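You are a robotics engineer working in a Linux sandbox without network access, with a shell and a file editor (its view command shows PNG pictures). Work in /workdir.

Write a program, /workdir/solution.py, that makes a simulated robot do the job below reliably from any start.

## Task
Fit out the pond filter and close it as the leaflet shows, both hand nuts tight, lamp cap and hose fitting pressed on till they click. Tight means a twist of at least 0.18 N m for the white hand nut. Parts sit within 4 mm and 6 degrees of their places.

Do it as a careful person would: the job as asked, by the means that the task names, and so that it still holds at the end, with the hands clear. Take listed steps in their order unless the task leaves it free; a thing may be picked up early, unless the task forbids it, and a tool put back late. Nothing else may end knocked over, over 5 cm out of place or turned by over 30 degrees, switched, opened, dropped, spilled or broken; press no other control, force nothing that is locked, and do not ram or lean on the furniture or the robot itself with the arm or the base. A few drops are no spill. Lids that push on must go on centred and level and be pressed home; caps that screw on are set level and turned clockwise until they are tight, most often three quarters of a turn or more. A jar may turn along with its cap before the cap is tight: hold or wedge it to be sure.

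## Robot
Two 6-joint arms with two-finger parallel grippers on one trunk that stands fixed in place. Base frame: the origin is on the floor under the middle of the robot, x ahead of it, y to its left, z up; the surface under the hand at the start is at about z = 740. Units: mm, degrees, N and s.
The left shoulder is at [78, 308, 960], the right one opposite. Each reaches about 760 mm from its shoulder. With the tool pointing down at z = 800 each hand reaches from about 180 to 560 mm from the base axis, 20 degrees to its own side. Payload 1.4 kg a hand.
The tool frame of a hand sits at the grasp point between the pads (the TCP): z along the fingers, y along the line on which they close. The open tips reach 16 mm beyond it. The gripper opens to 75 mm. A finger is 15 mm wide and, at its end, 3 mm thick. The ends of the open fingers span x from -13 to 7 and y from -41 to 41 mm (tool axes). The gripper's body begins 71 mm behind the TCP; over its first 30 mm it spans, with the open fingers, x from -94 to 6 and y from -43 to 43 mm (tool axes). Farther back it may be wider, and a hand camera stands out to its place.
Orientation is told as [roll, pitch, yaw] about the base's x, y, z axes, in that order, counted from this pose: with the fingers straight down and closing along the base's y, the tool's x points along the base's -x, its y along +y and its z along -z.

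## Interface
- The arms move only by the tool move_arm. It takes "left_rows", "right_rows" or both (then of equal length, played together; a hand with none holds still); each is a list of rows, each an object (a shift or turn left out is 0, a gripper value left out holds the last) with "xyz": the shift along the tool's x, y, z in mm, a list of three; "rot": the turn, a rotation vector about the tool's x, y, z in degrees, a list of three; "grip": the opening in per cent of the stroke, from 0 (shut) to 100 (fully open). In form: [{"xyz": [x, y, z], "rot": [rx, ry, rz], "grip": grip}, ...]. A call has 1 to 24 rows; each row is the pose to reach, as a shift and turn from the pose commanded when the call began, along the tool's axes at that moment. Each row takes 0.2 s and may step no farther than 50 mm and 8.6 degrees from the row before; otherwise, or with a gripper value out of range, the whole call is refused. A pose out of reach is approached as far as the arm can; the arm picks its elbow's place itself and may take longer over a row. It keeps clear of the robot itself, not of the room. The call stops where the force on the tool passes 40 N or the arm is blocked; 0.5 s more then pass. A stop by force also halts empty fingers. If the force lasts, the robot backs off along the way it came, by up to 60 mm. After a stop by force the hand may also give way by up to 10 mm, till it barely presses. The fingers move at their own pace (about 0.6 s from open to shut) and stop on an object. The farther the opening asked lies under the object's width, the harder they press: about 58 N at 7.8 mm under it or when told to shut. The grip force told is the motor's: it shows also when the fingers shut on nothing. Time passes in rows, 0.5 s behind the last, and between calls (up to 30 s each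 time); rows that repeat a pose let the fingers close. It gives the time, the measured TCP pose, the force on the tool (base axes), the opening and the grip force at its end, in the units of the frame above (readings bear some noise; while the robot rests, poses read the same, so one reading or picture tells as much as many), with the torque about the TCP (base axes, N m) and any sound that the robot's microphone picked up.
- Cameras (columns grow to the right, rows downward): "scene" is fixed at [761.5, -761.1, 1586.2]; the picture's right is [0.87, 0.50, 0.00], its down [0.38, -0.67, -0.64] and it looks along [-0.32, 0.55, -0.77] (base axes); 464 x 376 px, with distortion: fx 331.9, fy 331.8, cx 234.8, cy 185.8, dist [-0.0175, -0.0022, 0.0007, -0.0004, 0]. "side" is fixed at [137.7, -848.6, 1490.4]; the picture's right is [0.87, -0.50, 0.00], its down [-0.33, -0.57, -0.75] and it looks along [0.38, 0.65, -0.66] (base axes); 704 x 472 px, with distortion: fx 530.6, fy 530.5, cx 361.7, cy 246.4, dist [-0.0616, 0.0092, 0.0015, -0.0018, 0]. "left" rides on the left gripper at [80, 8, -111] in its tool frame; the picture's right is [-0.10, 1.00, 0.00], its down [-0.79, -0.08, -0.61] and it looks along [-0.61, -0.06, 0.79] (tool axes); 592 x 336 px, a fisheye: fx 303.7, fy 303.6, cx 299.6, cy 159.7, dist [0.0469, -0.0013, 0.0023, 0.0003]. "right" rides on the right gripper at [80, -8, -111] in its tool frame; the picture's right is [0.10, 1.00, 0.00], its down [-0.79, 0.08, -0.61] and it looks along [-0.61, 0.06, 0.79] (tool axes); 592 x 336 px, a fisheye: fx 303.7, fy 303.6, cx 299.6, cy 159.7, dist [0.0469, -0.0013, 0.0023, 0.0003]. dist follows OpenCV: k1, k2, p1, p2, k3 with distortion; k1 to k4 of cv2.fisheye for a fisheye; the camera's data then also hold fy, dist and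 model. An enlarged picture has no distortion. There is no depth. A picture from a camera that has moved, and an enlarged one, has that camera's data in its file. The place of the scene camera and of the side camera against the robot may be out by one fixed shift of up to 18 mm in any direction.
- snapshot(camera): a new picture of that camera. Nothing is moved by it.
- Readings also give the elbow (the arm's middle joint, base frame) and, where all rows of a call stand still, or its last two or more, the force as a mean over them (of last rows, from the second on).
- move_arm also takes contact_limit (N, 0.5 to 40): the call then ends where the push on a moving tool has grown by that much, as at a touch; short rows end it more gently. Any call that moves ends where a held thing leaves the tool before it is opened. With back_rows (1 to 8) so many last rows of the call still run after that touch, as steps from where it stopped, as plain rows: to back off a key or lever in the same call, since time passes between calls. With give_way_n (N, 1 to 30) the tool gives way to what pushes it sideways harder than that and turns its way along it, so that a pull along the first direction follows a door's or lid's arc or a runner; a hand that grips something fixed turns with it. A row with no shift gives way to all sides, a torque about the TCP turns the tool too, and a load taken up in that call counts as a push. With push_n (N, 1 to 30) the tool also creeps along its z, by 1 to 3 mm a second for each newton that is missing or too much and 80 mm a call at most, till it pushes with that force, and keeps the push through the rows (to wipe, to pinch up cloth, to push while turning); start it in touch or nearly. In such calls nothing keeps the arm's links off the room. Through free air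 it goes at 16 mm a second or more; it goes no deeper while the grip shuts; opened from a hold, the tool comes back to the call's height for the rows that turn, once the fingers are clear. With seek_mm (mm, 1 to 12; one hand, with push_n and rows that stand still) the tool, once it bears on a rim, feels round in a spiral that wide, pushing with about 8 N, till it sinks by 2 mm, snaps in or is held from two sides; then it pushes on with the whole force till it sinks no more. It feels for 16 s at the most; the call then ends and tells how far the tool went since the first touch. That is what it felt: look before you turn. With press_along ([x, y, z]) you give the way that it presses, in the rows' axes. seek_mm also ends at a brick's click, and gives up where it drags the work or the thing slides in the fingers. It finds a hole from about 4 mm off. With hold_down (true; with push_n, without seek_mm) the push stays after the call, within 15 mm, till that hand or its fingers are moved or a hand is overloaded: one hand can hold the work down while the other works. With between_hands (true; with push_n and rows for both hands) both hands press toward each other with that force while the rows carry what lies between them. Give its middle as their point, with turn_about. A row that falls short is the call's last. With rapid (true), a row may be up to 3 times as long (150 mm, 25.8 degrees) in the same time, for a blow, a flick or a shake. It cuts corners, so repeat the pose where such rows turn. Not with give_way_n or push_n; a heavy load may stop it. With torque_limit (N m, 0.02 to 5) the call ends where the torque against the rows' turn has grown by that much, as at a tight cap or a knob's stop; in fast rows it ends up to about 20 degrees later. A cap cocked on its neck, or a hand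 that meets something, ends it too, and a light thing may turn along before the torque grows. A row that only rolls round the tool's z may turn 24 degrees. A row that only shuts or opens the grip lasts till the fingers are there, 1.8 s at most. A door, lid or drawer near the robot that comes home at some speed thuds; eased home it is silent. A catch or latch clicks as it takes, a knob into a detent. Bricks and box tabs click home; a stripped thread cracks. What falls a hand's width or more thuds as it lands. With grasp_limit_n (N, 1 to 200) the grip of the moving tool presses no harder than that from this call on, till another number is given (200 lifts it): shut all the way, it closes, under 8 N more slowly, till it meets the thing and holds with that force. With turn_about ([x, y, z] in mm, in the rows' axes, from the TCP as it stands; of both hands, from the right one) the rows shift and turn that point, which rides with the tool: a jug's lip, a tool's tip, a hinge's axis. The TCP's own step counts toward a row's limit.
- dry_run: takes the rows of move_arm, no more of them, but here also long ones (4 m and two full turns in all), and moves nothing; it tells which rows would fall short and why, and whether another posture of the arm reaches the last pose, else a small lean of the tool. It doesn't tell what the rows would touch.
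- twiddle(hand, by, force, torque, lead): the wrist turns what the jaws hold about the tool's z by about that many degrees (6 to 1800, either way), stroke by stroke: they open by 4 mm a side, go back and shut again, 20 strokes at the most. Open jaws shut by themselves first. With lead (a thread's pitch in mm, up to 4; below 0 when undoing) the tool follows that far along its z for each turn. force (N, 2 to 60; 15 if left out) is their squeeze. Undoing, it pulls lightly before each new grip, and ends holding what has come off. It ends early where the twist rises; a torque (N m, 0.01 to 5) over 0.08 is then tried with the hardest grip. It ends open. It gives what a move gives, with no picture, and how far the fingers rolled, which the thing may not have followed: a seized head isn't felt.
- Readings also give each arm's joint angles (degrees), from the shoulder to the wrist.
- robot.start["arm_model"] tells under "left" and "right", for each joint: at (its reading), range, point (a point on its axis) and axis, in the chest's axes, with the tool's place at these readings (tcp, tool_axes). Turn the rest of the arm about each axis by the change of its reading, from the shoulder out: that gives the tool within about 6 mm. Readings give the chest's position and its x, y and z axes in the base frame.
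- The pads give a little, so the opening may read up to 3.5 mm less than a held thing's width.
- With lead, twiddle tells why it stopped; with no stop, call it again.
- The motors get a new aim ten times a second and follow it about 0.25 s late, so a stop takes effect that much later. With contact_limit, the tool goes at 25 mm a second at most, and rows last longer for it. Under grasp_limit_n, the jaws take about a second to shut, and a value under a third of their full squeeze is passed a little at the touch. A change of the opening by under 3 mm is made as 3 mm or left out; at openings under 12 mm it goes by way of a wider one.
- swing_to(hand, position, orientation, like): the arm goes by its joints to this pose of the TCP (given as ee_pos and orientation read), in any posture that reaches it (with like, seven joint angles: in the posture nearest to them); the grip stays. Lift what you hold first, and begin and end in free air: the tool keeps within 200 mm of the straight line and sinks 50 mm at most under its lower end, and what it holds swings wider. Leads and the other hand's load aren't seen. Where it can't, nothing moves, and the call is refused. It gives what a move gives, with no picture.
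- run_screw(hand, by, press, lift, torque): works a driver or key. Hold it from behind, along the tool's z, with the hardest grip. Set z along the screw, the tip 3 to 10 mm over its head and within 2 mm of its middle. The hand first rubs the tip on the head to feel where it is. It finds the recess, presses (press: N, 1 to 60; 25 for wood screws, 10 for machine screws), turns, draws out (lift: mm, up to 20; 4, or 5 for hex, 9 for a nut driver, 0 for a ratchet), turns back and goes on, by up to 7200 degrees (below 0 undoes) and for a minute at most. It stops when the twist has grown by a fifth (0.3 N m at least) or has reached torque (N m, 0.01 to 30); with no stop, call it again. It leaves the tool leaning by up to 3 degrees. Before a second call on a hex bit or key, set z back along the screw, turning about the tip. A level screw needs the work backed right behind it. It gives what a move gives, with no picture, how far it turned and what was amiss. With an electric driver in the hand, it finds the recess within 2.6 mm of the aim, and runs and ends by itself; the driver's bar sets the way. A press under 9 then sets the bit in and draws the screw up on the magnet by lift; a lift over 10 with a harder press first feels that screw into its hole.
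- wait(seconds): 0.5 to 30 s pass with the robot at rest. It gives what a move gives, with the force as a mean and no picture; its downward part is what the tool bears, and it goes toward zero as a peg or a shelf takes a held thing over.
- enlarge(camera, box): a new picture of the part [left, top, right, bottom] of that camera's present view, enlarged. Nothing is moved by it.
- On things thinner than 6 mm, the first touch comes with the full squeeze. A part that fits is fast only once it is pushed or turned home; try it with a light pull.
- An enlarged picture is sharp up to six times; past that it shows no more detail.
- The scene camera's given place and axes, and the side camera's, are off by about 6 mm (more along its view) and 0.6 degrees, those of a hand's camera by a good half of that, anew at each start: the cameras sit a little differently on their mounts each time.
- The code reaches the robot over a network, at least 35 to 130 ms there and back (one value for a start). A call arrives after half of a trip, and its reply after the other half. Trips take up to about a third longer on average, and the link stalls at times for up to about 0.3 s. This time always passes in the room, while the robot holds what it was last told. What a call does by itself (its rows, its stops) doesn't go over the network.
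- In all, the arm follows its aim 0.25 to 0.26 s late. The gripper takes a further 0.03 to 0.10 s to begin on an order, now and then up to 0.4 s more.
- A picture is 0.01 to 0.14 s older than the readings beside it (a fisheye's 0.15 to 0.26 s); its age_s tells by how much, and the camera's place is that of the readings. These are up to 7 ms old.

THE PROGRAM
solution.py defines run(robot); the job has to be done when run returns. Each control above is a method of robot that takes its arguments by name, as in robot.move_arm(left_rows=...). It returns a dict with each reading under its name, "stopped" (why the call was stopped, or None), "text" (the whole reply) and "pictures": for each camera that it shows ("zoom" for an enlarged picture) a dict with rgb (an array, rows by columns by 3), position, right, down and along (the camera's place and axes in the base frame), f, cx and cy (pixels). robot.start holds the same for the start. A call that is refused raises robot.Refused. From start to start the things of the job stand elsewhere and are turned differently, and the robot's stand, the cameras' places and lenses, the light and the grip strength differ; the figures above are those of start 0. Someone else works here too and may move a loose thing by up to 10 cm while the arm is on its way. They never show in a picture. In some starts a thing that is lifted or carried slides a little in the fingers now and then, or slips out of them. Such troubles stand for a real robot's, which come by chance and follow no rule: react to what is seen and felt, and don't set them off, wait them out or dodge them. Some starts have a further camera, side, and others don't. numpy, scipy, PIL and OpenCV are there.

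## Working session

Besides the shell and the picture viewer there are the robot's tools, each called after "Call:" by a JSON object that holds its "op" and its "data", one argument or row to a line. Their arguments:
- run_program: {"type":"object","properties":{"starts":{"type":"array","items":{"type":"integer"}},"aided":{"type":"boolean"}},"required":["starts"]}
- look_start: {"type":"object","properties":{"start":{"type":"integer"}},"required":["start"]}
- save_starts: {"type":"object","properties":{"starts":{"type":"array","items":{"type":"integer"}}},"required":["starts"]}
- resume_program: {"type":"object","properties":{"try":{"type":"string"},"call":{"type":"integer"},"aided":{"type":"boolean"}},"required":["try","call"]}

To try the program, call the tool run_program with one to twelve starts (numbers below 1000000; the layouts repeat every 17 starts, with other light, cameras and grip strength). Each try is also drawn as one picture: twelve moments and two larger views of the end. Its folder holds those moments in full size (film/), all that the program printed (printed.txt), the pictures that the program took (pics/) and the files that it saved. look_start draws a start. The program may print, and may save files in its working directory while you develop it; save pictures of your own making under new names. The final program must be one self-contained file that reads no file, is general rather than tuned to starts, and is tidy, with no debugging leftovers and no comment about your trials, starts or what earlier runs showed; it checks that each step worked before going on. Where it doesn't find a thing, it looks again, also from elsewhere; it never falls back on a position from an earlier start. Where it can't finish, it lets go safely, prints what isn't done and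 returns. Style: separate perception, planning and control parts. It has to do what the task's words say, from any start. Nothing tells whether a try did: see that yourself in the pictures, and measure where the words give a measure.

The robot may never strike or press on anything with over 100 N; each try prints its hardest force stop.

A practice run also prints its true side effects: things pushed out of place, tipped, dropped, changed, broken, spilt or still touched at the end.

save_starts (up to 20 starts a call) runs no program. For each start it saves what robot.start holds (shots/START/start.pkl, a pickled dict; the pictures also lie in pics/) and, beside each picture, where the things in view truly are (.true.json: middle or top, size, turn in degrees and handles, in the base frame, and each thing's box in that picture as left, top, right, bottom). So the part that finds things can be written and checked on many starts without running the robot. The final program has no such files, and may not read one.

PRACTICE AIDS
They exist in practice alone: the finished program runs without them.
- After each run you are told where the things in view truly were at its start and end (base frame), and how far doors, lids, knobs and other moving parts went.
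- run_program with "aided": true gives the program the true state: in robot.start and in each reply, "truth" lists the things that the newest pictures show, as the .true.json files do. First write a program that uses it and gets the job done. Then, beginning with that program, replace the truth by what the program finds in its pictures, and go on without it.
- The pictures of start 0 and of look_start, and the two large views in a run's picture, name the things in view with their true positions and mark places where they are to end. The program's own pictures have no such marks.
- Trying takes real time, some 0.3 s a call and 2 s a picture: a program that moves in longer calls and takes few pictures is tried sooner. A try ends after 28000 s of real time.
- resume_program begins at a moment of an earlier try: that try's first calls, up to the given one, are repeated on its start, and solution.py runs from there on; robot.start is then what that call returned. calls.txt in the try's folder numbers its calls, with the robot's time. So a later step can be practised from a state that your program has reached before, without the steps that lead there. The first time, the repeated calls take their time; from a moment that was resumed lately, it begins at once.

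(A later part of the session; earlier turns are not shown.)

```bash
cd /workdir; cat src/f_map.py; cat exp/t67.py; cat exp/t57.py
```

```text
# ======================================================================================
# Perception: the map
# ======================================================================================

MODEL_NOISE = spread(0.15, 0.05)


class Thing:
    """One thing of the job. Its pose is kept relative to its holder: a limb, a thing or none."""

    def __init__(self, name, part, kalman):
        self.name, self.part, self.shape = name, part, part.shape
        self.unknown = kalman.add(np.eye(4), np.zeros((6, 6)))
        self.holder, self.placed, self.width, self.seen_at = None, False, 0.0, -np.inf

    @property
    def known(self):
        return self.placed and (self.holder.known if isinstance(self.holder, Thing) else True)

    def rides_on(self, other):
        return self.holder is other or (isinstance(self.holder, Thing) and self.holder.rides_on(other))

    def estimate(self):
        return self.holder.estimate() @ self.unknown.estimate() if self.holder else self.unknown.estimate()

    @property
    def frame(self):
        return self.holder.frame @ self.unknown.value if self.holder else self.unknown.value


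def in_fingers(thing, lengths, angles):
    """Covariance of a held thing, from standard deviations at the pads, along the tool's axes."""
    to_thing = adjoint(inverse(thing.unknown.value) @ pose(PAD_MIDDLE))
    return to_thing @ spread(lengths, angles) @ to_thing.T


def merit_of(picture, shape, fit, others):
    """The support of a fit's edges, less if the colours between them are wrong."""
    return fit.support * min(1, agreement(picture, shape, fit.frame, others)[0] / 0.6)


class Map:
    """All that is known about the things, the arms and the latest pictures."""

    def __init__(self, start, parts):
        self.filter = Filter()
        self.limbs = {name: Limb(name, start, self.filter) for name in ("left", "right")}
        self.things = {name: Thing(name, part, self.filter) for name, part in parts.items()}
        self.cameras = collections.deque(self.filter.add(np.eye(4), np.zeros((6, 6))) for _ in range(14))
        self.picture_count = 0

    def other(self, limb):
        return next(other for other in self.limbs.values() if other is not limb)

    def picture(self, limb, data):
        """Takes in a picture that the limb has just taken. It can be used until fourteen more have come."""
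        picture = Picture(data)
        self.cameras.rotate()
        self.picture_count += 1
        picture.camera, picture.limb = self.cameras[0], limb
        self.filter.assign(picture.camera, limb.estimate() @ limb.mount.estimate())
        picture.hand = limb.bodies()[0][0]
        picture.robot = [(TRUNK_IN_VIEW, np.eye(4))] + self.other(limb).bodies()
        picture.balance(self.bodies(picture))
        return picture

    def bodies(self, picture, without=None, riders=True):
        result = [(thing.shape, thing.frame) for thing in self.things.values()
                  if thing.known and thing is not without and (riders or not thing.rides_on(without))]
        if not self.things["table"].known:
            result.append((BARE_TABLE, np.eye(4)))
        result.append((picture.hand, picture.frame @ inverse(picture.limb.mount.value)))
        return result + picture.robot

    def whole(self, thing):
        """The shape of a thing together with all that rides on it."""
        shape = thing.shape
        for rider in self.things.values():
            if rider.placed and rider.rides_on(thing):
                shape = shape.joined(rider.shape, inverse(thing.frame) @ rider.frame)
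        return shape

    def put(self, thing, frame, covariance, holder=None):
        self.filter.assign(thing.unknown, Estimate(frame))
        self.filter.loosen(thing.unknown.span, covariance)
        thing.holder, thing.placed = holder, True

    def hand_over(self, thing, holder, covariance):
        estimate = holder.estimate().inverse() @ thing.estimate() if holder else thing.estimate()
        self.filter.assign(thing.unknown, estimate)
        self.filter.loosen(thing.unknown.span, covariance)
        thing.holder = holder

    def clamp(self, thing, limb, tool):
        """Gives a thing to a hand whose fingers have shut on it: they centre it and square it up."""
        free = np.array([1, 0, 1, 0, 1, 0])
        held = limb.estimate().inverse() @ thing.estimate() @ Estimate(tool)
        held = Estimate(nudged(np.eye(4), step_between(np.eye(4), held.frame) * free), held.slopes * free[:, None])
        self.filter.assign(thing.unknown, held @ Estimate(inverse(tool)))
        thing.holder = limb
        self.filter.loosen(thing.unknown.span, in_fingers(thing, (0.8, 0.4, 0.8), (0.7, 1.0, 0.7)))

    def take_in(self, thing, estimate, fit):
        thing.seen_at = self.picture_count
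        self.filter.update(estimate, fit.information, fit.gradient, MODEL_NOISE)

    def pin(self, estimate, frame, covariance):
        """Takes in that an estimate lies near a frame, as a touch tells."""
        gradient = np.linalg.solve(self.filter.doubt(estimate) + covariance, step_between(estimate.frame, frame))
        self.filter.update(estimate, np.linalg.inv(covariance), gradient, np.zeros((6, 6)))

    def observe(self, picture, thing, shape=None, least=0.55):
        """Fits a thing in a picture and, if the edges bear the fit out, corrects the map by it."""
        estimate = picture.camera.estimate().inverse() @ thing.estimate()
        others = self.bodies(picture, thing, riders=shape is None or shape is thing.shape)
        fit = Fit(picture, shape or thing.shape, thing.frame, self.filter.doubt(estimate) + MODEL_NOISE, others)
        if fit.support > least:
            self.take_in(thing, estimate, fit)
        return fit

    def track(self, picture, thing, usual, unusual, alert=0.85, least=0.55):
        """Observes a thing that has moved by the usual covariance or, if that fits badly, by the unusual one.

        Tells whether it was found; None if too little of it shows.
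        """
        estimate = picture.camera.estimate().inverse() @ thing.estimate()
        others, prior = self.bodies(picture, thing), self.filter.doubt(estimate) + MODEL_NOISE
        if agreement(picture, thing.shape, thing.frame, others)[1] < 500:
            return None

        def attempt(moved):
            fit = Fit(picture, thing.shape, thing.frame, prior + moved, others)
            return merit_of(picture, thing.shape, fit, others), fit, moved

        best = attempt(usual)
        if best[1].count == 0:
            return None
        if best[0] < alert and unusual is not None:
            other = attempt(unusual)
            best = other if other[0] > max(best[0] + 0.06 + 12 / (other[1].count + 1), 0.65) else best
        merit, fit, moved = best
        note("track", picture, thing, fit, merit, moved is unusual)
        if merit > least:
            self.filter.loosen(thing.unknown.span, moved)
            self.take_in(thing, estimate, fit)
        return bool(merit > least)

    def relocate(self, picture, thing, guesses, covariance):
        """Moves a thing on the map to the guess that a picture bears out best. Tells whether one is borne out."""
        others = self.bodies(picture, thing)
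        fits = [Fit(picture, thing.shape, guess, covariance + MODEL_NOISE, others) for guess in guesses]
        merits = [merit_of(picture, thing.shape, fit, others) * min(1, fit.count / 60) for fit in fits]
        note("relocate", np.round(merits, 2), step_between(thing.frame, fits[np.argmax(merits)].frame))
        if max(merits) < 0.58:
            return False
        thing.unknown.value = thing.unknown.value @ inverse(thing.frame) @ fits[np.argmax(merits)].frame
        return bool(self.track(picture, thing, covariance, None))

    def areas(self, pictures, thing):
        """How many pixels of each picture should show the thing."""
        return [agreement(picture, thing.shape, thing.frame, self.bodies(picture, thing))[1] for picture in pictures]

    def observe_in(self, pictures, thing, shape=None):
        """Observes a thing in several pictures, beginning with the one that shows most of it."""
        areas = self.areas(pictures, thing)
        return [self.observe(pictures[k], thing, shape) for k in np.argsort(areas)[::-1][:6] if areas[k] > 150]

    def observe_fingers(self, picture):
        """Finds out how the camera sits on its hand."""
        estimate = picture.limb.mount.estimate().inverse()
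        fit = Fit(picture, picture.hand, picture.frame @ estimate.frame, self.filter.doubt(estimate) + MODEL_NOISE, [])
        if fit.support > 0.85:
            self.filter.update(estimate, fit.information / 4, fit.gradient, MODEL_NOISE)
        return fit.support > 0.85

import sys; sys.path[:0]=['/workdir/tools','/workdir/exp']
from t57 import *
from multiprocessing import Pool
V=[]
for r in '45 40 43 47 49 52 53 54 65'.split():
    for v in views('b039_start'+r):
        if v['call']>330: continue
        p=v['pic']; fr=p.frame@v['after']; o=Outline(p,v['shape'],fr,v['others'])
        if (o.points[:,2]<4).sum()>14 and (o.points[:,2]>60).sum()>30: v['fr']=fr; v['pic'].rgb=v['pic'].rgb.astype(np.float16); V.append(v)
V=V[::2]
def shape(q):
    return Shape([Round(q['r0'],(0,q['z0']),'black'),Round(18.6,(q['z0'],q['zb']),'black',sharp=False),Round(q['r1'],(q['zb'],q['z1']),q.get('m1','black')),Round(q['r2'],(q['z1'],q['z2']),'dark'),Round(q['r3'],(q['z2'],q['z3']),'white'),Round((q['r3'],q['r4']),(q['z3'],q['z4']),'white')])
Q=dict(r0=19,z0=3,zb=65,r1=15,z1=68,r2=11,z2=70,r3=7.55,z3=90.7,r4=6.4,z4=92)
def score(q):
    s=shape(q); out=[]
    for v in V:
        p=copy.copy(v['pic']); p.rgb=p.rgb.astype('f4')
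        f=Fit(p,s,v['fr'],spread(0.8,0.5),v['others']); out.append(f.support)
    return np.mean(out)
if __name__=='__main__':
    print(len(V)); best=score(Q); print(best,flush=True)
    with Pool(2) as P:
        for step in (1.0,0.5,0.3):
            for k in ('zb','r1','z1','r2','z2','z0','r0','z3','r4','r3'):
                st=step*(0.4 if k in('r0','r3') else 1)
                c=[dict(Q,**{k:round(Q[k]+d,2)}) for d in (-st,st)]
                c=[q for q in c if q['zb']<q['z1']<q['z2'] and q['z3']<q['z4'] and q['r4']<q['r3'] and q['z0']>0.5]
                r=P.map(score,c)
                if max(r)>best+0.001: best=max(r); Q=c[int(np.argmax(r))]
            print(round(best,3),Q,flush=True)
import sys,glob,time,copy; sys.path[:0]=['/workdir/tools']
from replay import *
PARTS=job_parts()
def views(run):
    for v in pickle.load(open('/tmp/v38/'+run+'.pkl','rb')):
        v['pic'].rgb=v['pic'].rgb.astype(np.float32); v['shape']=PARTS[v['name']].shape
        v['others']=[((dev.TRUNK if s=='trunk' else PARTS[s].shape) if isinstance(s,str) else s,f) for s,f in v['others']]
        yield v
if __name__=='__main__':
    ims=[]
    for v in views('038_start32'):
        if 'fitting' in v['name'] and 555<v['call']<640:
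            p=v['pic']; im=np.clip(p.rgb[:,:,::-1],0,255).astype(np.uint8).copy()
            for x,c in ((162,(0,0,255)),(167,(0,255,0)),(172,(255,0,0)),(177,(0,255,255))):
                P=np.array([(x,y,857) for y in np.arange(-420,421,2.)]); L=apply(inverse(p.frame),P); u=p.pixels(L[L[:,2]>3])
                cv2.polylines(im,[np.round(np.clip(u,-1e4,1e4)).astype(np.int32)],False,c,1)
            print(v['call'],p.frame[:3,3].round(1)); ims.append(np.ascontiguousarray(im[::-1,::-1]))
    mont(ims,4,0.5,'view/m.png')
```

```bash
cd /workdir; cat src/d_vision.py
```

```text
# ======================================================================================
# Perception: pictures and model fitting
# ======================================================================================

# Colour of a face that looks up, beside wood of the colour given; the least and the most of that
# brightness that the material shows; how far its hue strays.
MATERIALS = {
    "any": ((128, 128, 128), 1e-3, 1e3, 10.0),
    "wood": ((164, 145, 123), 0.45, 1.35, 0.025),
    "tank": ((128, 148, 138), 0.17, 1.25, 0.03),
    "lid": ((78, 92, 83), 0.4, 1.45, 0.03),
    "label": ((228, 226, 220), 0.45, 1.35, 0.035),
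    "steel": ((240, 242, 246), 0.33, 1.3, 0.04),
    "grey": ((160, 163, 162), 0.4, 1.3, 0.04),
    "pipe": ((162, 166, 168), 0.3, 1.15, 0.03),
    "white": ((246, 244, 241), 0.42, 1.3, 0.035),
    "glass": ((205, 208, 223), 0.5, 1.3, 0.035),
    "black": ((31, 32, 35), 0.03, 1.7, 0.1),
    "dark": ((83, 84, 86), 0.3, 1.35, 0.04),
    "hand": ((92, 91, 92), 0.2, 1.7, 0.04),
    "yellow": ((245, 208, 85), 0.22, 1.2, 0.06),
    "orange": ((224, 131, 70), 0.4, 1.3, 0.06),
    "purple": ((116, 88, 152), 0.35, 1.5, 0.06),
    "red": ((174, 66, 60), 0.25, 1.3, 0.08),
    "green": ((72, 130, 81), 0.22, 1.35, 0.07),
    "blue": ((57, 90, 157), 0.3, 1.35, 0.07),
    "red tab": ((202, 104, 97), 0.4, 1.3, 0.08),
    "green tab": ((109, 165, 116), 0.4, 1.3, 0.06),
    "blue tab": ((93, 125, 187), 0.4, 1.3, 0.06),
    "rack": ((100, 80, 66), 0.3, 1.4, 0.055),
}
MATERIAL_INDEX = {name: index for index, name in enumerate(MATERIALS)}
COLOURS, DIMMEST, BRIGHTEST, HUE_SPREAD = (np.array(column, np.float32) for column in zip(*MATERIALS.values()))
ANY = MATERIAL_INDEX["any"]


def likeness(colours, materials, light=1.0):
    """How well colours fit materials, from 0 to 1, whatever the shade. With less light, they may be dimmer."""
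    wanted = COLOURS[materials]
    level = (colours * wanted).sum(-1) / (wanted * wanted).sum(-1)
    stray = ((colours - level[..., None] * wanted) ** 2).sum(-1)
    stray /= 16 + HUE_SPREAD[materials] ** 2 * (colours * colours).sum(-1)
    level = np.maximum(level, 1e-3)
    beyond = np.log(np.maximum(1, np.maximum(light * DIMMEST[materials] / level, level / BRIGHTEST[materials])))
    return 1 / (1 + stray / 3 + (beyond / 0.25) ** 2) ** 2


def shaded(materials, normals):
    return COLOURS[materials] * (0.62 + 0.38 * np.clip(normals[:, 2:], -0.5, 1))


def cast(bodies, origin, directions):
    """Depth, material, normal and body number of what each ray meets first."""
    count = len(directions)
    depth, material = np.full(count, np.inf), np.full(count, ANY)
    normal, owner = np.zeros((count, 3)), np.full(count, -1)
    for number, (shape, frame) in enumerate(bodies):
        eye, rays = apply(inverse(frame), origin), directions @ frame[:3, :3]
        middle = shape.centre - eye
        near = np.flatnonzero(middle @ middle - (rays @ middle) ** 2 < (shape.radius + 1) ** 2)
        rays = rays[near]
        for solid in shape.seen if len(near) else ():
            middle = solid.centre - eye
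            some = np.flatnonzero(middle @ middle - (rays @ middle) ** 2 < solid.radius ** 2)
            if not len(some):
                continue
            slope = rays[some] @ solid.normals.T + 1e-12
            reach = (solid.offsets - solid.normals @ eye) / slope
            entries = np.where(slope < 0, reach, -np.inf)
            entry, which = entries.max(1), near[some]
            hit = (entry > 0) & (entry < np.where(slope > 0, reach, np.inf).min(1)) & (entry < depth[which])
            which = which[hit]
            depth[which], material[which], owner[which] = entry[hit], MATERIAL_INDEX[solid.material], number
            normal[which] = solid.normals[entries[hit].argmax(1)] @ frame[:3, :3].T
    return depth, material, normal, owner


class Picture:
    """A picture without distortion. Its frame is the best guess of where the camera truly was."""

    def __init__(self, data):
        self.raw = data["rgb"]
        self.rgb = self.raw.astype(np.float32)
        self.size = np.array(self.raw.shape[1::-1])
        self.focal, self.middle = data["f"], np.array([data["cx"], data["cy"]])
        left, _, right = np.linalg.svd(np.column_stack([data["right"], data["down"], data["along"]]))
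        self.told = pose(data["position"], left @ right)
        self.camera = Unknown(self.told, None)

    @property
    def frame(self):
        return self.camera.value

    def pixels(self, local):
        return local[..., :2] / np.maximum(local[..., 2:], 1.0) * self.focal + self.middle

    def rays(self, pixels):
        return unit(np.c_[(pixels - self.middle) / self.focal, np.ones(len(pixels))]) @ self.frame[:3, :3].T

    def shows(self, pixels, margin=2):
        return ((pixels >= margin) & (pixels <= self.size - 1 - margin)).all(-1)

    def cast(self, bodies, pixels):
        return cast(bodies, self.frame[:3, 3], self.rays(pixels))

    def sample(self, image, pixels):
        """The image's values at a two-dimensional array of pixels."""
        return cv2.remap(image, pixels.astype(np.float32), None, cv2.INTER_LINEAR, borderMode=cv2.BORDER_REPLICATE)

    def grid(self, count):
        shares = (np.arange(count) + 0.5) / count
        return np.stack(np.meshgrid(shares, shares), -1).reshape(-1, 2) * self.size

    def balance(self, bodies):
        """Takes out exposure and colour cast by comparing the picture with what it should show."""
        pixels = self.grid(28)
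        _, material, normal, _ = self.cast(bodies, pixels)
        seen = self.sample(cv2.blur(self.raw, (5, 5)), pixels[None])[0].astype(float)
        usable = np.isin(material, [MATERIAL_INDEX[name] for name in ("wood", "tank", "lid")])
        usable &= (normal[:, 2] > 0.7) & (seen.max(1) < 250) & (seen.min(1) > 8)
        if usable.sum() < 12:
            return
        ratios = np.log(COLOURS[material[usable]] / seen[usable])
        casts = ratios - ratios.mean(1, keepdims=True)
        support = (np.linalg.norm(casts[:, None] - casts, axis=2) < 0.05).sum(1)
        support = support * np.exp(-(casts ** 2).sum(1) / 0.06)
        agreeing = np.linalg.norm(casts - casts[support.argmax()], axis=1) < 0.07
        gain = np.median(casts[agreeing], axis=0) + np.percentile(ratios[agreeing].mean(1), 35)
        self.rgb = self.raw * np.exp(gain).astype(np.float32)
        self.rgb *= 300 / np.maximum(self.rgb.max(2, keepdims=True), 300)


def fisheye_box(lens, camera, points, most=340):
    """The part of a hand camera's view that shows the points, or as many of them as a box so wide can."""
    local = apply(inverse(camera), points)
    off_axis = np.arctan2(np.hypot(local[:, 0], local[:, 1]), local[:, 2])
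    bent = off_axis * (1 + sum(k * off_axis ** (2 * power + 2) for power, k in enumerate(lens["dist"])))
    size = np.array(lens["rgb"].shape[1::-1])
    pixels = np.clip(unit(local[:, :2]) * bent[:, None] * lens["f"] + (lens["cx"], lens["cy"]), 0, size)
    half = np.clip(np.ptp(pixels, axis=0) / 2 + 10, 45, most / 2)
    middle = np.clip((pixels.min(0) + pixels.max(0)) / 2, np.minimum(half, size / 2), np.maximum(size - half, size / 2))
    return np.clip(np.r_[middle - half, middle + half], 0, np.r_[size, size]).astype(int).tolist()


class Outline:
    """The edges of one body that a picture should show, with what lies to either side of them."""

    def __init__(self, picture, shape, frame, others, spacing=5.0, most=500):
        self.picture = picture
        view = inverse(picture.frame) @ frame
        edges = shape.edges(inverse(view)[:3, 3])
        local = apply(view, edges[:, :3])
        pixels = picture.pixels(local)
        way = picture.pixels(local + 0.1 * edges[:, 3:] @ view[:3, :3].T) - pixels
        keep = np.flatnonzero(picture.shows(pixels, 4) & (local[:, 2] > 30))
        run = np.cumsum(np.minimum(10 * np.linalg.norm(way[keep], axis=1), 4 * spacing))
        spacing = max(spacing, run[-1] / (4 * most)) if len(run) else spacing
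        keep = keep[np.flatnonzero(np.diff(run // spacing, prepend=-1))]
        pixels, across = pixels[keep], unit(way[keep]) @ [[0, 1], [-1, 0]]
        distance = np.linalg.norm(local[keep], axis=1)
        aside = across * np.maximum(1.5, 0.5 * picture.focal / distance)[:, None]
        hits = picture.cast([(shape, frame)] + others, np.vstack([pixels - aside, pixels + aside, pixels]))
        depth, material, normal, owner = (part.reshape(3, len(keep), *part.shape[1:]) for part in hits)
        crease = (normal[0] * normal[1]).sum(1) < 0.7
        visible = (depth[2] > distance - 1.2) & (owner[:2] == 0).any(0)
        visible &= ~((owner[:2] != 0) & (depth[:2] < distance - 3)).any(0)
        visible &= (material[0] != material[1]) | (crease & (material[0] != ANY))
        self.points, self.across = edges[keep[visible], :3], across[visible]
        self.materials = material[:2, visible]
        shades = [shaded(material[side, visible], normal[side, visible]).sum(1) for side in (0, 1)]
        self.brightening = np.log(shades[1] / shades[0]) * (self.materials != ANY).all(0)
        self.view = view

    def pixels(self, view):
        return self.picture.pixels(apply(view, self.points))

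    def motion(self, view):
        """How a step of the body moves the points in the picture: points by 2 by 6."""
        local = apply(view, self.points)
        slopes = np.zeros((len(local), 2, 3))
        slopes[:, 0, 0] = slopes[:, 1, 1] = 1
        slopes[:, :, 2] = -local[:, :2] / local[:, 2:]
        slopes = (slopes * (self.picture.focal / local[:, 2, None, None])) @ view[:3, :3]
        return np.concatenate([slopes, np.cross(self.points[:, None], slopes)], axis=2)

    def candidates(self, reach):
        """Along each point's normal: the offsets of the likeliest edges, and their weights."""
        picture = self.picture
        offsets = np.arange(-reach - 3, reach + 3.1, 0.5)
        line = self.pixels(self.view)[:, None] + offsets[:, None] * self.across[:, None]
        along = self.across[:, None, ::-1] * [1, -1]
        profile = np.mean([picture.sample(picture.rgb, line + k * along) for k in (-1.5, -0.5, 0.5, 1.5)], axis=0)
        profile = cv2.GaussianBlur(profile, (5, 1), 1.0)
        slope = np.linalg.norm(profile[:, 2:] - profile[:, :-2], axis=2)
        before, here, after = slope[:, 4:-6], slope[:, 5:-5], slope[:, 6:-4]
        sides = profile[:, 1:-11], profile[:, 11:-1]
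        levels = [side.sum(2) + 25 for side in sides]
        strength = (here / (0.012 * (levels[0] + levels[1]) / 2 + 0.8)) ** 2
        weight = strength / (strength + 1.5) * ((here > before) & (here >= after))
        for side, material in zip(sides, self.materials):
            weight *= 0.08 + 0.92 * likeness(side, material[:, None], light=0.6) ** 0.5
        crossed = [likeness(side, material[:, None]) for side, material in zip(sides[::-1], self.materials)]
        distinct = (self.materials[0] != self.materials[1])[:, None]
        for fit, material in zip(crossed, self.materials):
            weight *= 1 - 0.4 * fit * distinct * (material != ANY)[:, None]
        wrong = (np.abs(self.brightening) > 0.3)[:, None] & (self.brightening[:, None] * (levels[1] - levels[0]) < 0)
        weight *= np.where(wrong, np.where(distinct, 0.5, 0.1), 1)
        place = offsets[6:-6] + 0.25 * np.clip((before - after) / (before + after - 2 * here - 1e-6), -1, 1)
        best = np.argsort(-weight, axis=1)[:, :6]
        return np.take_along_axis(place, best, 1), np.take_along_axis(weight, best, 1)

    def region_search(self, covariance, rng):
        """The step within the covariance at which the colours to both sides of the edges fit best."""
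        picture = self.picture
        useful = np.flatnonzero(self.materials[0] != self.materials[1])
        if len(useful) < 8:
            return np.zeros(6)
        useful = useful[np.linspace(0, len(useful) - 1, min(120, len(useful))).astype(int)]
        start, motion = self.pixels(self.view)[useful], self.motion(self.view)[useful]
        materials, across = self.materials[:, useful], self.across[useful]
        maps = {index: likeness(picture.rgb[::2, ::2], index) * (index != ANY) for index in np.unique(materials)}
        size = np.linalg.svd(start - start.mean(0), compute_uv=False)[1] / len(start) ** 0.5
        information = np.linalg.inv(covariance + 1e-10 * np.eye(6))
        steps = rng.multivariate_normal(np.zeros(6), 1.5 * covariance, 1500)
        for stage, share in enumerate((0.35, 0.25, 0.15, 0.1, 0.05)):
            gap = float(np.clip(share * size, 2, 12))
            pixels = start + np.einsum("pij,sj->spi", motion, steps)
            score = -0.002 * np.einsum("si,ij,sj->s", steps, information, steps)
            for index, image in maps.items():
                image = cv2.GaussianBlur(image.astype(np.float32), (0, 0), gap / 4)
                for side, sign in ((0, -1), (1, 1)):
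                    own = materials[side] == index
                    if own.any() and index != ANY:
                        inner, outer = (picture.sample(image, (pixels[:, own] + s * gap * across[own]) / 2)
                                        for s in (sign, -sign))
                        score += (inner - outer).sum(1) / len(useful)
            elite = steps[np.argsort(-score)[:30]]
            noise = rng.multivariate_normal(np.zeros(6), covariance * (0.3 * 0.55 ** stage) ** 2, 570)
            steps = np.vstack([elite, elite[rng.integers(0, 30, 570)] + noise])
        return elite[:5].mean(0)


class Fit:
    """A body's pose as one picture shows it: the frame, its information and the edges' support."""

    def __init__(self, picture, shape, frame, covariance, others):
        self.frame, self.information, self.gradient = frame, np.zeros((6, 6)), np.zeros(6)
        self.support, self.count = 0.0, 0
        rng = np.random.default_rng(0)
        prior = np.linalg.inv(covariance + 1e-10 * np.eye(6))
        for stage in range(4):
            outline = Outline(picture, shape, self.frame, others)
            if len(outline.points) < 10:
                self.support = 0.0
                return
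            slopes = np.einsum("pi,pij->pj", outline.across, outline.motion(outline.view))
            if stage == 0:
                doubt = np.sqrt(np.mean(np.einsum("pi,ij,pj->p", slopes, covariance, slopes)))
                if doubt > 3.5:
                    self.frame = nudged(frame, outline.region_search(covariance, rng))
                continue
            reach = int(np.clip(3 * doubt + 2, 4, 14)) if stage == 1 else 4
            offsets, weights = outline.candidates(reach)
            gone = step_between(frame, self.frame)
            step = self.settle(slopes, offsets, weights, prior, gone, reach if stage == 1 else 0, rng)
            self.frame = nudged(self.frame, step)
        self.count = len(slopes)
        note("fit", self, outline)

    def settle(self, slopes, offsets, weights, prior, gone, reach, rng):
        """The step that brings the most edge points onto candidates, from several beginnings."""
        worth = min(1.0, 60 / len(slopes))
        steps = np.zeros((1, 6))
        if reach:
            room = np.linalg.inv(prior + slopes.T @ slopes / len(slopes) * (3 / reach) ** 2)
            steps = np.vstack([steps, rng.multivariate_normal(np.zeros(6), room, 11)])
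        for width in ([reach / 3, reach / 4, 2, 1.5] if reach else []) + [1.2, 1.0, 0.8, 0.7, 0.6, 0.6]:
            misses = offsets - (steps @ slopes.T)[..., None]
            shares = weights * np.exp(-0.5 * (misses / width) ** 2)
            totals = shares.sum(2)
            trust = totals / (totals + 0.08) * worth / width ** 2
            pull = (shares * misses).sum(2) / (totals + 1e-9)
            information = np.einsum("sp,pi,pj->sij", trust, slopes, slopes, optimize=True)
            gradient = (trust * pull) @ slopes
            steps = steps + np.linalg.solve(information + prior, (gradient - (steps + gone) @ prior)[..., None])[..., 0]
        whole = steps + gone
        best = np.argmax(worth * np.log(totals + 0.08).sum(1) - 0.5 * np.einsum("si,ij,sj->s", whole, prior, whole))
        self.information, self.gradient = information[best], prior @ whole[best]
        near = (weights * np.exp(-0.5 * (misses[best] / 1.2) ** 2)).max(1)
        self.support = float(np.minimum(near / 0.3, 1).mean())
        note("trust", self, trust[best] * width ** 2 / worth)
        return steps[best]
```

```bash
cd /workdir; cat src/g_search.py; cat tools/ed.py tools/ok.sh tools/sum.sh; ls runs | tail -12
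```

```text
# ======================================================================================
# Perception: searching for things
# ======================================================================================

CELL = np.array([6.0, 6.0, 9.0])
LEVELS = 13


def resting(frame, shift, yaw, lean=0.2):
    """Covariance of a thing that rests on something level, in the thing's own axes."""
    turn = np.kron(np.eye(2), frame[:3, :3])
    return turn.T @ spread((shift, shift, 0.3), (lean, lean, yaw)) @ turn


def agreement(picture, shape, frame, others):
    """How well the colours fit where the picture should show the shape, and how many pixels that is."""
    corners = apply(inverse(picture.frame) @ frame, shape.corners)
    pixels = picture.pixels(corners)
    low, high = np.clip(pixels.min(0), 0, picture.size - 1), np.clip(pixels.max(0), 0, picture.size - 1)
    if (high - low).min() < 4 or corners[:, 2].max() < 30:
        return 0.0, 0.0
    pixels = low + picture.grid(20) / picture.size * (high - low)
    _, material, _, owner = picture.cast([(shape, frame)] + others, pixels)
    own = (owner == 0) & (material != ANY)
    if own.sum() < 6:
        return 0.0, 0.0
    fits = likeness(picture.sample(picture.rgb, pixels[None, own])[0], material[own])
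    shares = np.bincount(material[own])[material[own]] ** -0.5
    return float(np.average(np.minimum(fits / 0.6, 1), weights=shares)), own.mean() * (high - low).prod()


def judge(world, pictures, thing, frame, most=3):
    """The merit of a guess at a resting thing's pose, once it is fitted in the pictures that show most of it."""
    shape = world.whole(thing)
    others = {picture: world.bodies(picture, thing, riders=False) for picture in pictures}
    areas = {picture: agreement(picture, shape, frame, others[picture])[1] for picture in pictures}
    best = [picture for picture in sorted(areas, key=areas.get, reverse=True)[:most] if areas[picture] > 150]
    merits, own = [], resting(frame, 4 + shape.radius / 25, 7 * thing.part.has_heading(frame)) + MODEL_NOISE
    for picture in best:
        camera = world.filter.doubt(picture.camera.estimate().inverse() @ Estimate(frame))
        fit = Fit(picture, shape, frame, own + camera, others[picture])
        merits.append(fit.support * agreement(picture, shape, fit.frame, others[picture])[0])
    return np.average(merits, weights=[areas[picture] ** 0.5 for picture in best]) if best else 0.0


@functools.lru_cache(maxsize=32)
def template(shape, rest_number):
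    """Points with materials and weights: for the resting shape's inside and, below zero, for the air round it."""
    rng, rest = np.random.default_rng(0), shape.rests[rest_number]
    corners = apply(rest, shape.corners)
    points = rng.uniform(corners.min(0) - (18, 18, 0), corners.max(0) + (18, 18, 0), (30000, 3))
    points = points[points[:, 2] < LEVELS * CELL[2]]
    local, materials = apply(inverse(rest), points), np.full(len(points), ANY)
    for solid in shape.solids:
        materials[solid.distance(local) < 0] = MATERIAL_INDEX[solid.material]
    gaps = Solid(corners, "any").distance(points)
    air = np.flatnonzero((gaps > 7) & (gaps < 18))
    rows = []
    for material in set(materials) - {ANY}:
        own = np.flatnonzero(materials == material)
        own = own[:int(60 * (len(own) / (materials != ANY).sum()) ** 0.5)]
        if len(own) > 3:
            nearest = np.linalg.norm(points[air[:1500], None] - points[own], axis=2).argmin(0)
            rows += [(points[own], material, 1.0), (points[air[nearest]], material, -0.7)]
    total = sum(len(some) for some, _, weight in rows if weight > 0)
    return [(some, material, weight / total) for some, material, weight in rows]


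class Sight:
    """A coarse copy of a picture, with what the map expects in it and where a grid's points fall."""

    COUNT = 197

    def __init__(self, picture, points, bodies):
        self.picture, self.pixels = picture, picture.grid(self.COUNT)
        self.colours = cv2.resize(picture.rgb, (self.COUNT,) * 2, interpolation=cv2.INTER_AREA).reshape(-1, 3)
        self.depth, self.novelty = np.full(len(self.pixels), np.inf), np.full(len(self.pixels), 0.5)
        local = apply(inverse(picture.frame), points).astype(np.float32)
        pixels = picture.pixels(local)
        cells = np.clip(pixels / picture.size * self.COUNT, 0, self.COUNT - 1).astype(np.int32)
        self.index = cells[:, 1] * self.COUNT + cells[:, 0]
        self.distance = np.where(picture.shows(pixels) & (local[:, 2] > 30), np.linalg.norm(local, axis=1), 1e9)
        self.expect(bodies)

    def expect(self, bodies):
        depth, material, _, _ = self.picture.cast(bodies, self.pixels)
        nearer = depth < self.depth
        self.depth[nearer] = depth[nearer]
        self.novelty[nearer] = np.where(material[nearer] == ANY, 0.5,
                                        1 - 0.8 * likeness(self.colours[nearer], material[nearer]))
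        self.weight = ((self.distance < np.minimum(self.depth[self.index] + 4, 1e4)) * 400 / self.distance).astype("f4")

    def evidence(self, material):
        return (likeness(self.colours, material) * self.novelty).astype("f4")[self.index] * self.weight


class Search:
    """Looks in some pictures for things that rest on the table, between two of its corners."""

    def __init__(self, world, pictures, low=(90, -760), high=(900, 760), floor=TABLE_Z):
        self.world, self.pictures = world, pictures
        self.origin = np.r_[low, floor]
        self.counts = np.r_[np.subtract(high, low) / CELL[:2] + 1, LEVELS].astype(int)
        points = self.origin + (np.indices(self.counts).reshape(3, -1).T + (0, 0, 0.5)) * CELL
        self.sights = [Sight(picture, points, world.bodies(picture)) for picture in pictures]

    def volume(self, material):
        total = sum(sight.evidence(material) for sight in self.sights)
        return ((total + 0.03) / (sum(sight.weight for sight in self.sights) + 0.3)).reshape(self.counts)

    def proposals(self, part, shape, rest_numbers, count=4):
        """The likeliest poses, the best first."""
        margin = int(2 * shape.radius / CELL[0]) + 5
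        volumes, found = {}, []
        for number in rest_numbers:
            rest = shape.rests[number]
            yaws = part.distinct_yaws(rest)
            scores = np.zeros((len(yaws), *self.counts[:2]), "f4")
            for points, material, weight in template(shape, number):
                if material not in volumes:
                    volumes[material] = np.pad(self.volume(material).transpose(2, 0, 1),
                                               ((0, 0), (margin, margin), (margin, margin)))
                for score, turn in zip(scores, turns(Z, yaws)):
                    for i, j, k in np.floor(points @ turn.T / CELL + (margin + 0.5, margin + 0.5, 0)).astype(int):
                        score += weight * volumes[material][k, i:i + self.counts[0], j:j + self.counts[1]]
            for _ in range(count):
                which, i, j = np.unravel_index(scores.argmax(), scores.shape)
                found.append((scores[which, i, j], upright(self.origin + CELL * (i, j, 0), yaws[which]) @ rest))
                alike = abs(wrapped(yaws - yaws[which])) < 50 * DEG
                scores[alike, max(i - 4, 0):i + 5, max(j - 4, 0):j + 5] = -1
        found.sort(key=lambda entry: -entry[0])
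        return [frame for score, frame in found if score > max(0.06, 0.6 * found[0][0])][:2 * count]

    def best(self, thing, rest_numbers=(0,)):
        """The merit and the pose of the proposal that fits best."""
        shape = self.world.whole(thing)
        judged = [(judge(self.world, self.pictures, thing, frame), frame)
                  for frame in self.proposals(thing.part, shape, rest_numbers)]
        note("merits", thing.name, [round(float(entry[0]), 2) for entry in judged])
        return max(judged, key=lambda entry: entry[0], default=(0, None))

    def enter(self, thing, frame):
        shape = self.world.whole(thing)
        self.world.put(thing, frame, resting(frame, 7 + shape.radius / 25, 8 * thing.part.has_heading(frame)))
        self.world.observe_in(self.pictures, thing, shape)
        for sight in self.sights:
            sight.expect([(shape, thing.frame)])

    def find(self, thing, rest_numbers=(0,), least=0.5):
        """Puts a thing that isn't on the map where it fits best, if it fits well enough anywhere."""
        merit, frame = self.best(thing, rest_numbers)
        if merit > least:
            self.enter(thing, frame)
        return merit > least

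    def find_table(self):
        """Finds the table by its far and its right edge, where the wood ends. Tells whether its edges agree."""
        wood = sum(likeness(sight.colours, MATERIAL_INDEX["wood"])[sight.index] * sight.weight
                   for sight in self.sights).reshape(self.counts)[..., 0]
        seen = sum(sight.weight for sight in self.sights).reshape(self.counts)[..., 0]
        table, step = self.world.things["table"], np.r_[[1.0] * 6, [-1.0] * 6]
        edges = []
        for axis, sign in ((0, -1), (1, 1)):
            profile = wood.sum(1 - axis) / (seen.sum(1 - axis) + 1)
            rise = sign * np.convolve(profile, step, "valid")
            half = slice(len(rise) * 2 // 3, None) if sign < 0 else slice(0, len(rise) // 4)
            edges.append(self.origin[axis] + CELL[axis] * (np.arange(len(rise))[half][rise[half].argmax()] + 5.5))
        frame = upright((edges[0] - TABLE_SIZE[0] / 2, edges[1] + TABLE_SIZE[1] / 2, TABLE_Z))
        self.world.put(table, frame, spread((10, 10, 0.1), (0.02, 0.02, 1.5)))
        fits = self.world.observe_in(self.pictures, table)
        return bool(fits) and np.median([fit.support for fit in fits]) > 0.5


def turn_if_reversed(world, pictures, thing):
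    """Turns a thing end for end on the map if the pictures bear that out better."""
    merits = np.zeros(2)
    for picture in pictures:
        others = world.bodies(picture, thing)
        for k, frame in enumerate((thing.frame, thing.frame @ upright((0, 0, 0), np.pi))):
            colours, area = agreement(picture, thing.shape, frame, others)
            if area > 1000:
                merits[k] += colours * Fit(picture, thing.shape, frame, spread(1, 0.3), others).support * area ** 0.5
    if merits[1] > merits[0]:
        world.filter.assign(thing.unknown, thing.unknown.estimate() @ Estimate(upright((0, 0, 0), np.pi)))


def find_tank(world, pictures):
    """Looks for the tank in single pictures, as the arms may not be calibrated yet, and tries it in all."""
    tank, found = world.things["tank"], []
    greens = [likeness(picture.rgb[::8, ::8], MATERIAL_INDEX["tank"]).mean() for picture in pictures]
    for k in np.argsort(greens)[::-1][:5]:
        search = Search(world, [pictures[k]])
        merit, frame = search.best(tank)
        if merit > 0.55:
            found.append((min(merit, judge(world, pictures, tank, frame, 5) + 0.1), search, frame))
        if found and found[-1][0] > 0.85:
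            break
    merit, search, frame = max(found, key=lambda entry: entry[0], default=(0, None, None))
    if merit > 0.62:
        search.enter(tank, frame)
        for limb in sorted(world.limbs.values(), key=lambda limb: limb is not search.pictures[0].limb):
            world.observe_in([picture for picture in pictures if picture.limb is limb], tank, world.whole(tank))
        turn_if_reversed(world, pictures, tank)
    return tank.known


def review(world, pictures, lost, middle, stations=()):
    """Finds a lost thing near a place or at one of the stations, and whatever else has been moved there."""
    lost.placed = False
    if not pictures:
        return False
    moved = [thing for thing in world.things.values()
             if thing.known and not thing.holder and thing.name != "table"
             and max(world.areas(pictures, thing)) > 12 * thing.shape.radius + 200
             and judge(world, pictures, thing, thing.frame) < 0.42]
    for thing in moved:
        thing.placed = False
    search = Search(world, pictures, middle[:2] - 260, middle[:2] + 260)
    for thing in moved:
        if not search.find(thing, thing.part.rest_numbers, 0.55):
            thing.placed = True
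    options = [(judge(world, pictures, lost, station.frame) + 0.05, station.holder, station.frame)
               for station in stations]
    merit, frame = search.best(lost, lost.part.rest_numbers)
    merit, holder, frame = max(options + [(merit, None, frame)], key=lambda option: option[0])
    note("review", [thing.name for thing in moved], [round(float(option[0]), 2) for option in options], merit, None if frame is None else frame[:3, 2:].T.ravel())
    if merit > 0.52:
        search.enter(lost, frame)
        world.hand_over(lost, holder, spread(0.3, 0.3))
    if world.things["tank"] in moved + [lost] and world.things["tank"].placed:
        turn_if_reversed(world, pictures, world.things["tank"])
    return lost.placed


def chart(world, pictures, thorough=False):
    """Looks in the pictures for all that isn't on the map yet; if thorough, also for what has fallen over."""
    things = world.things
    if not (pictures and (things["tank"].known or find_tank(world, pictures))):
        return
    search = Search(world, pictures, high=(980, 760))
    for thing in things.values():
        if not thing.placed and thing is not things["table"]:
            search.find(thing, thing.part.rest_numbers if thorough or thing.name == "hose fitting" else (0,))
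    if not things["table"].known:
        things["table"].placed = search.find_table() or thorough
def sub(path, old, new, count=1):
    path = path if "/" in path else "/workdir/src/" + path
    s = open(path).read(); assert old in s, (path, old); open(path, "w").write(s.replace(old, new, count))
def between(path, start, end, new):
    """replaces from the start marker up to (not including) the end marker (None: to the end of the file)"""
    path = path if "/" in path else "/workdir/src/" + path
    s = open(path).read(); a = s.index(start); b = s.index(end, a + 1) if end else len(s)
    open(path, "w").write(s[:a] + new + s[b:])
#!/bin/bash
# clicks, last twist readings and final heights
for d in runs/$1_start*; do python3 - $d <<'PY'
import sys,re
L=open(sys.argv[1]+'/log.txt').read().split('\n'); cur=''; out=[]; last=None
for i,l in enumerate(L):
    if 'BEGIN' in l: cur=l.split('BEGIN ')[1].split(' cpu')[0]
    if ' reply ' in l:
        m=re.search(r'reply (.*)',l).group(1)
        if 'torque' in m and 'nut' in cur: continue
        out.append('%s[%s]:%s'%(l.split()[0],cur,re.sub(r"None |\[|\]|'",'',m)[:50]))
    if ' twist ' in l and ' twist ' not in L[i+1]: out.append('[%s] twist %s'%(cur,' '.join(l.split()[3:])))
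    if ' left nut' in l and 'turned' in ''.join(L[i-12:i]): out.append('z'+re.search(r'\[(.*?)\]',l).group(1).split()[-1])
    if ' wake False' in l: out.append('WAKEFAIL')
print(sys.argv[1][5:],' | '.join(out))
PY
done
#!/bin/bash
cd /workdir; for r in runs/$1*; do echo "## $r $(grep -c . $r/log.txt) $(tail -2 $r/printed.txt | tr '\n' ' ' | cut -c1-150)"; awk '/BEGIN/{b=$5" "$6} /trouble|missing|review|reply s|Error/{print $1, "[" b "]", substr($0,14,'${2:-130}')}' $r/log.txt | grep -v "torque grew" | head -${3:-12}; done
038_start59
038_start61
038_start63
039_start40
039_start43
039_start45
039_start47
039_start49
039_start52
039_start53
039_start54
039_start65
```

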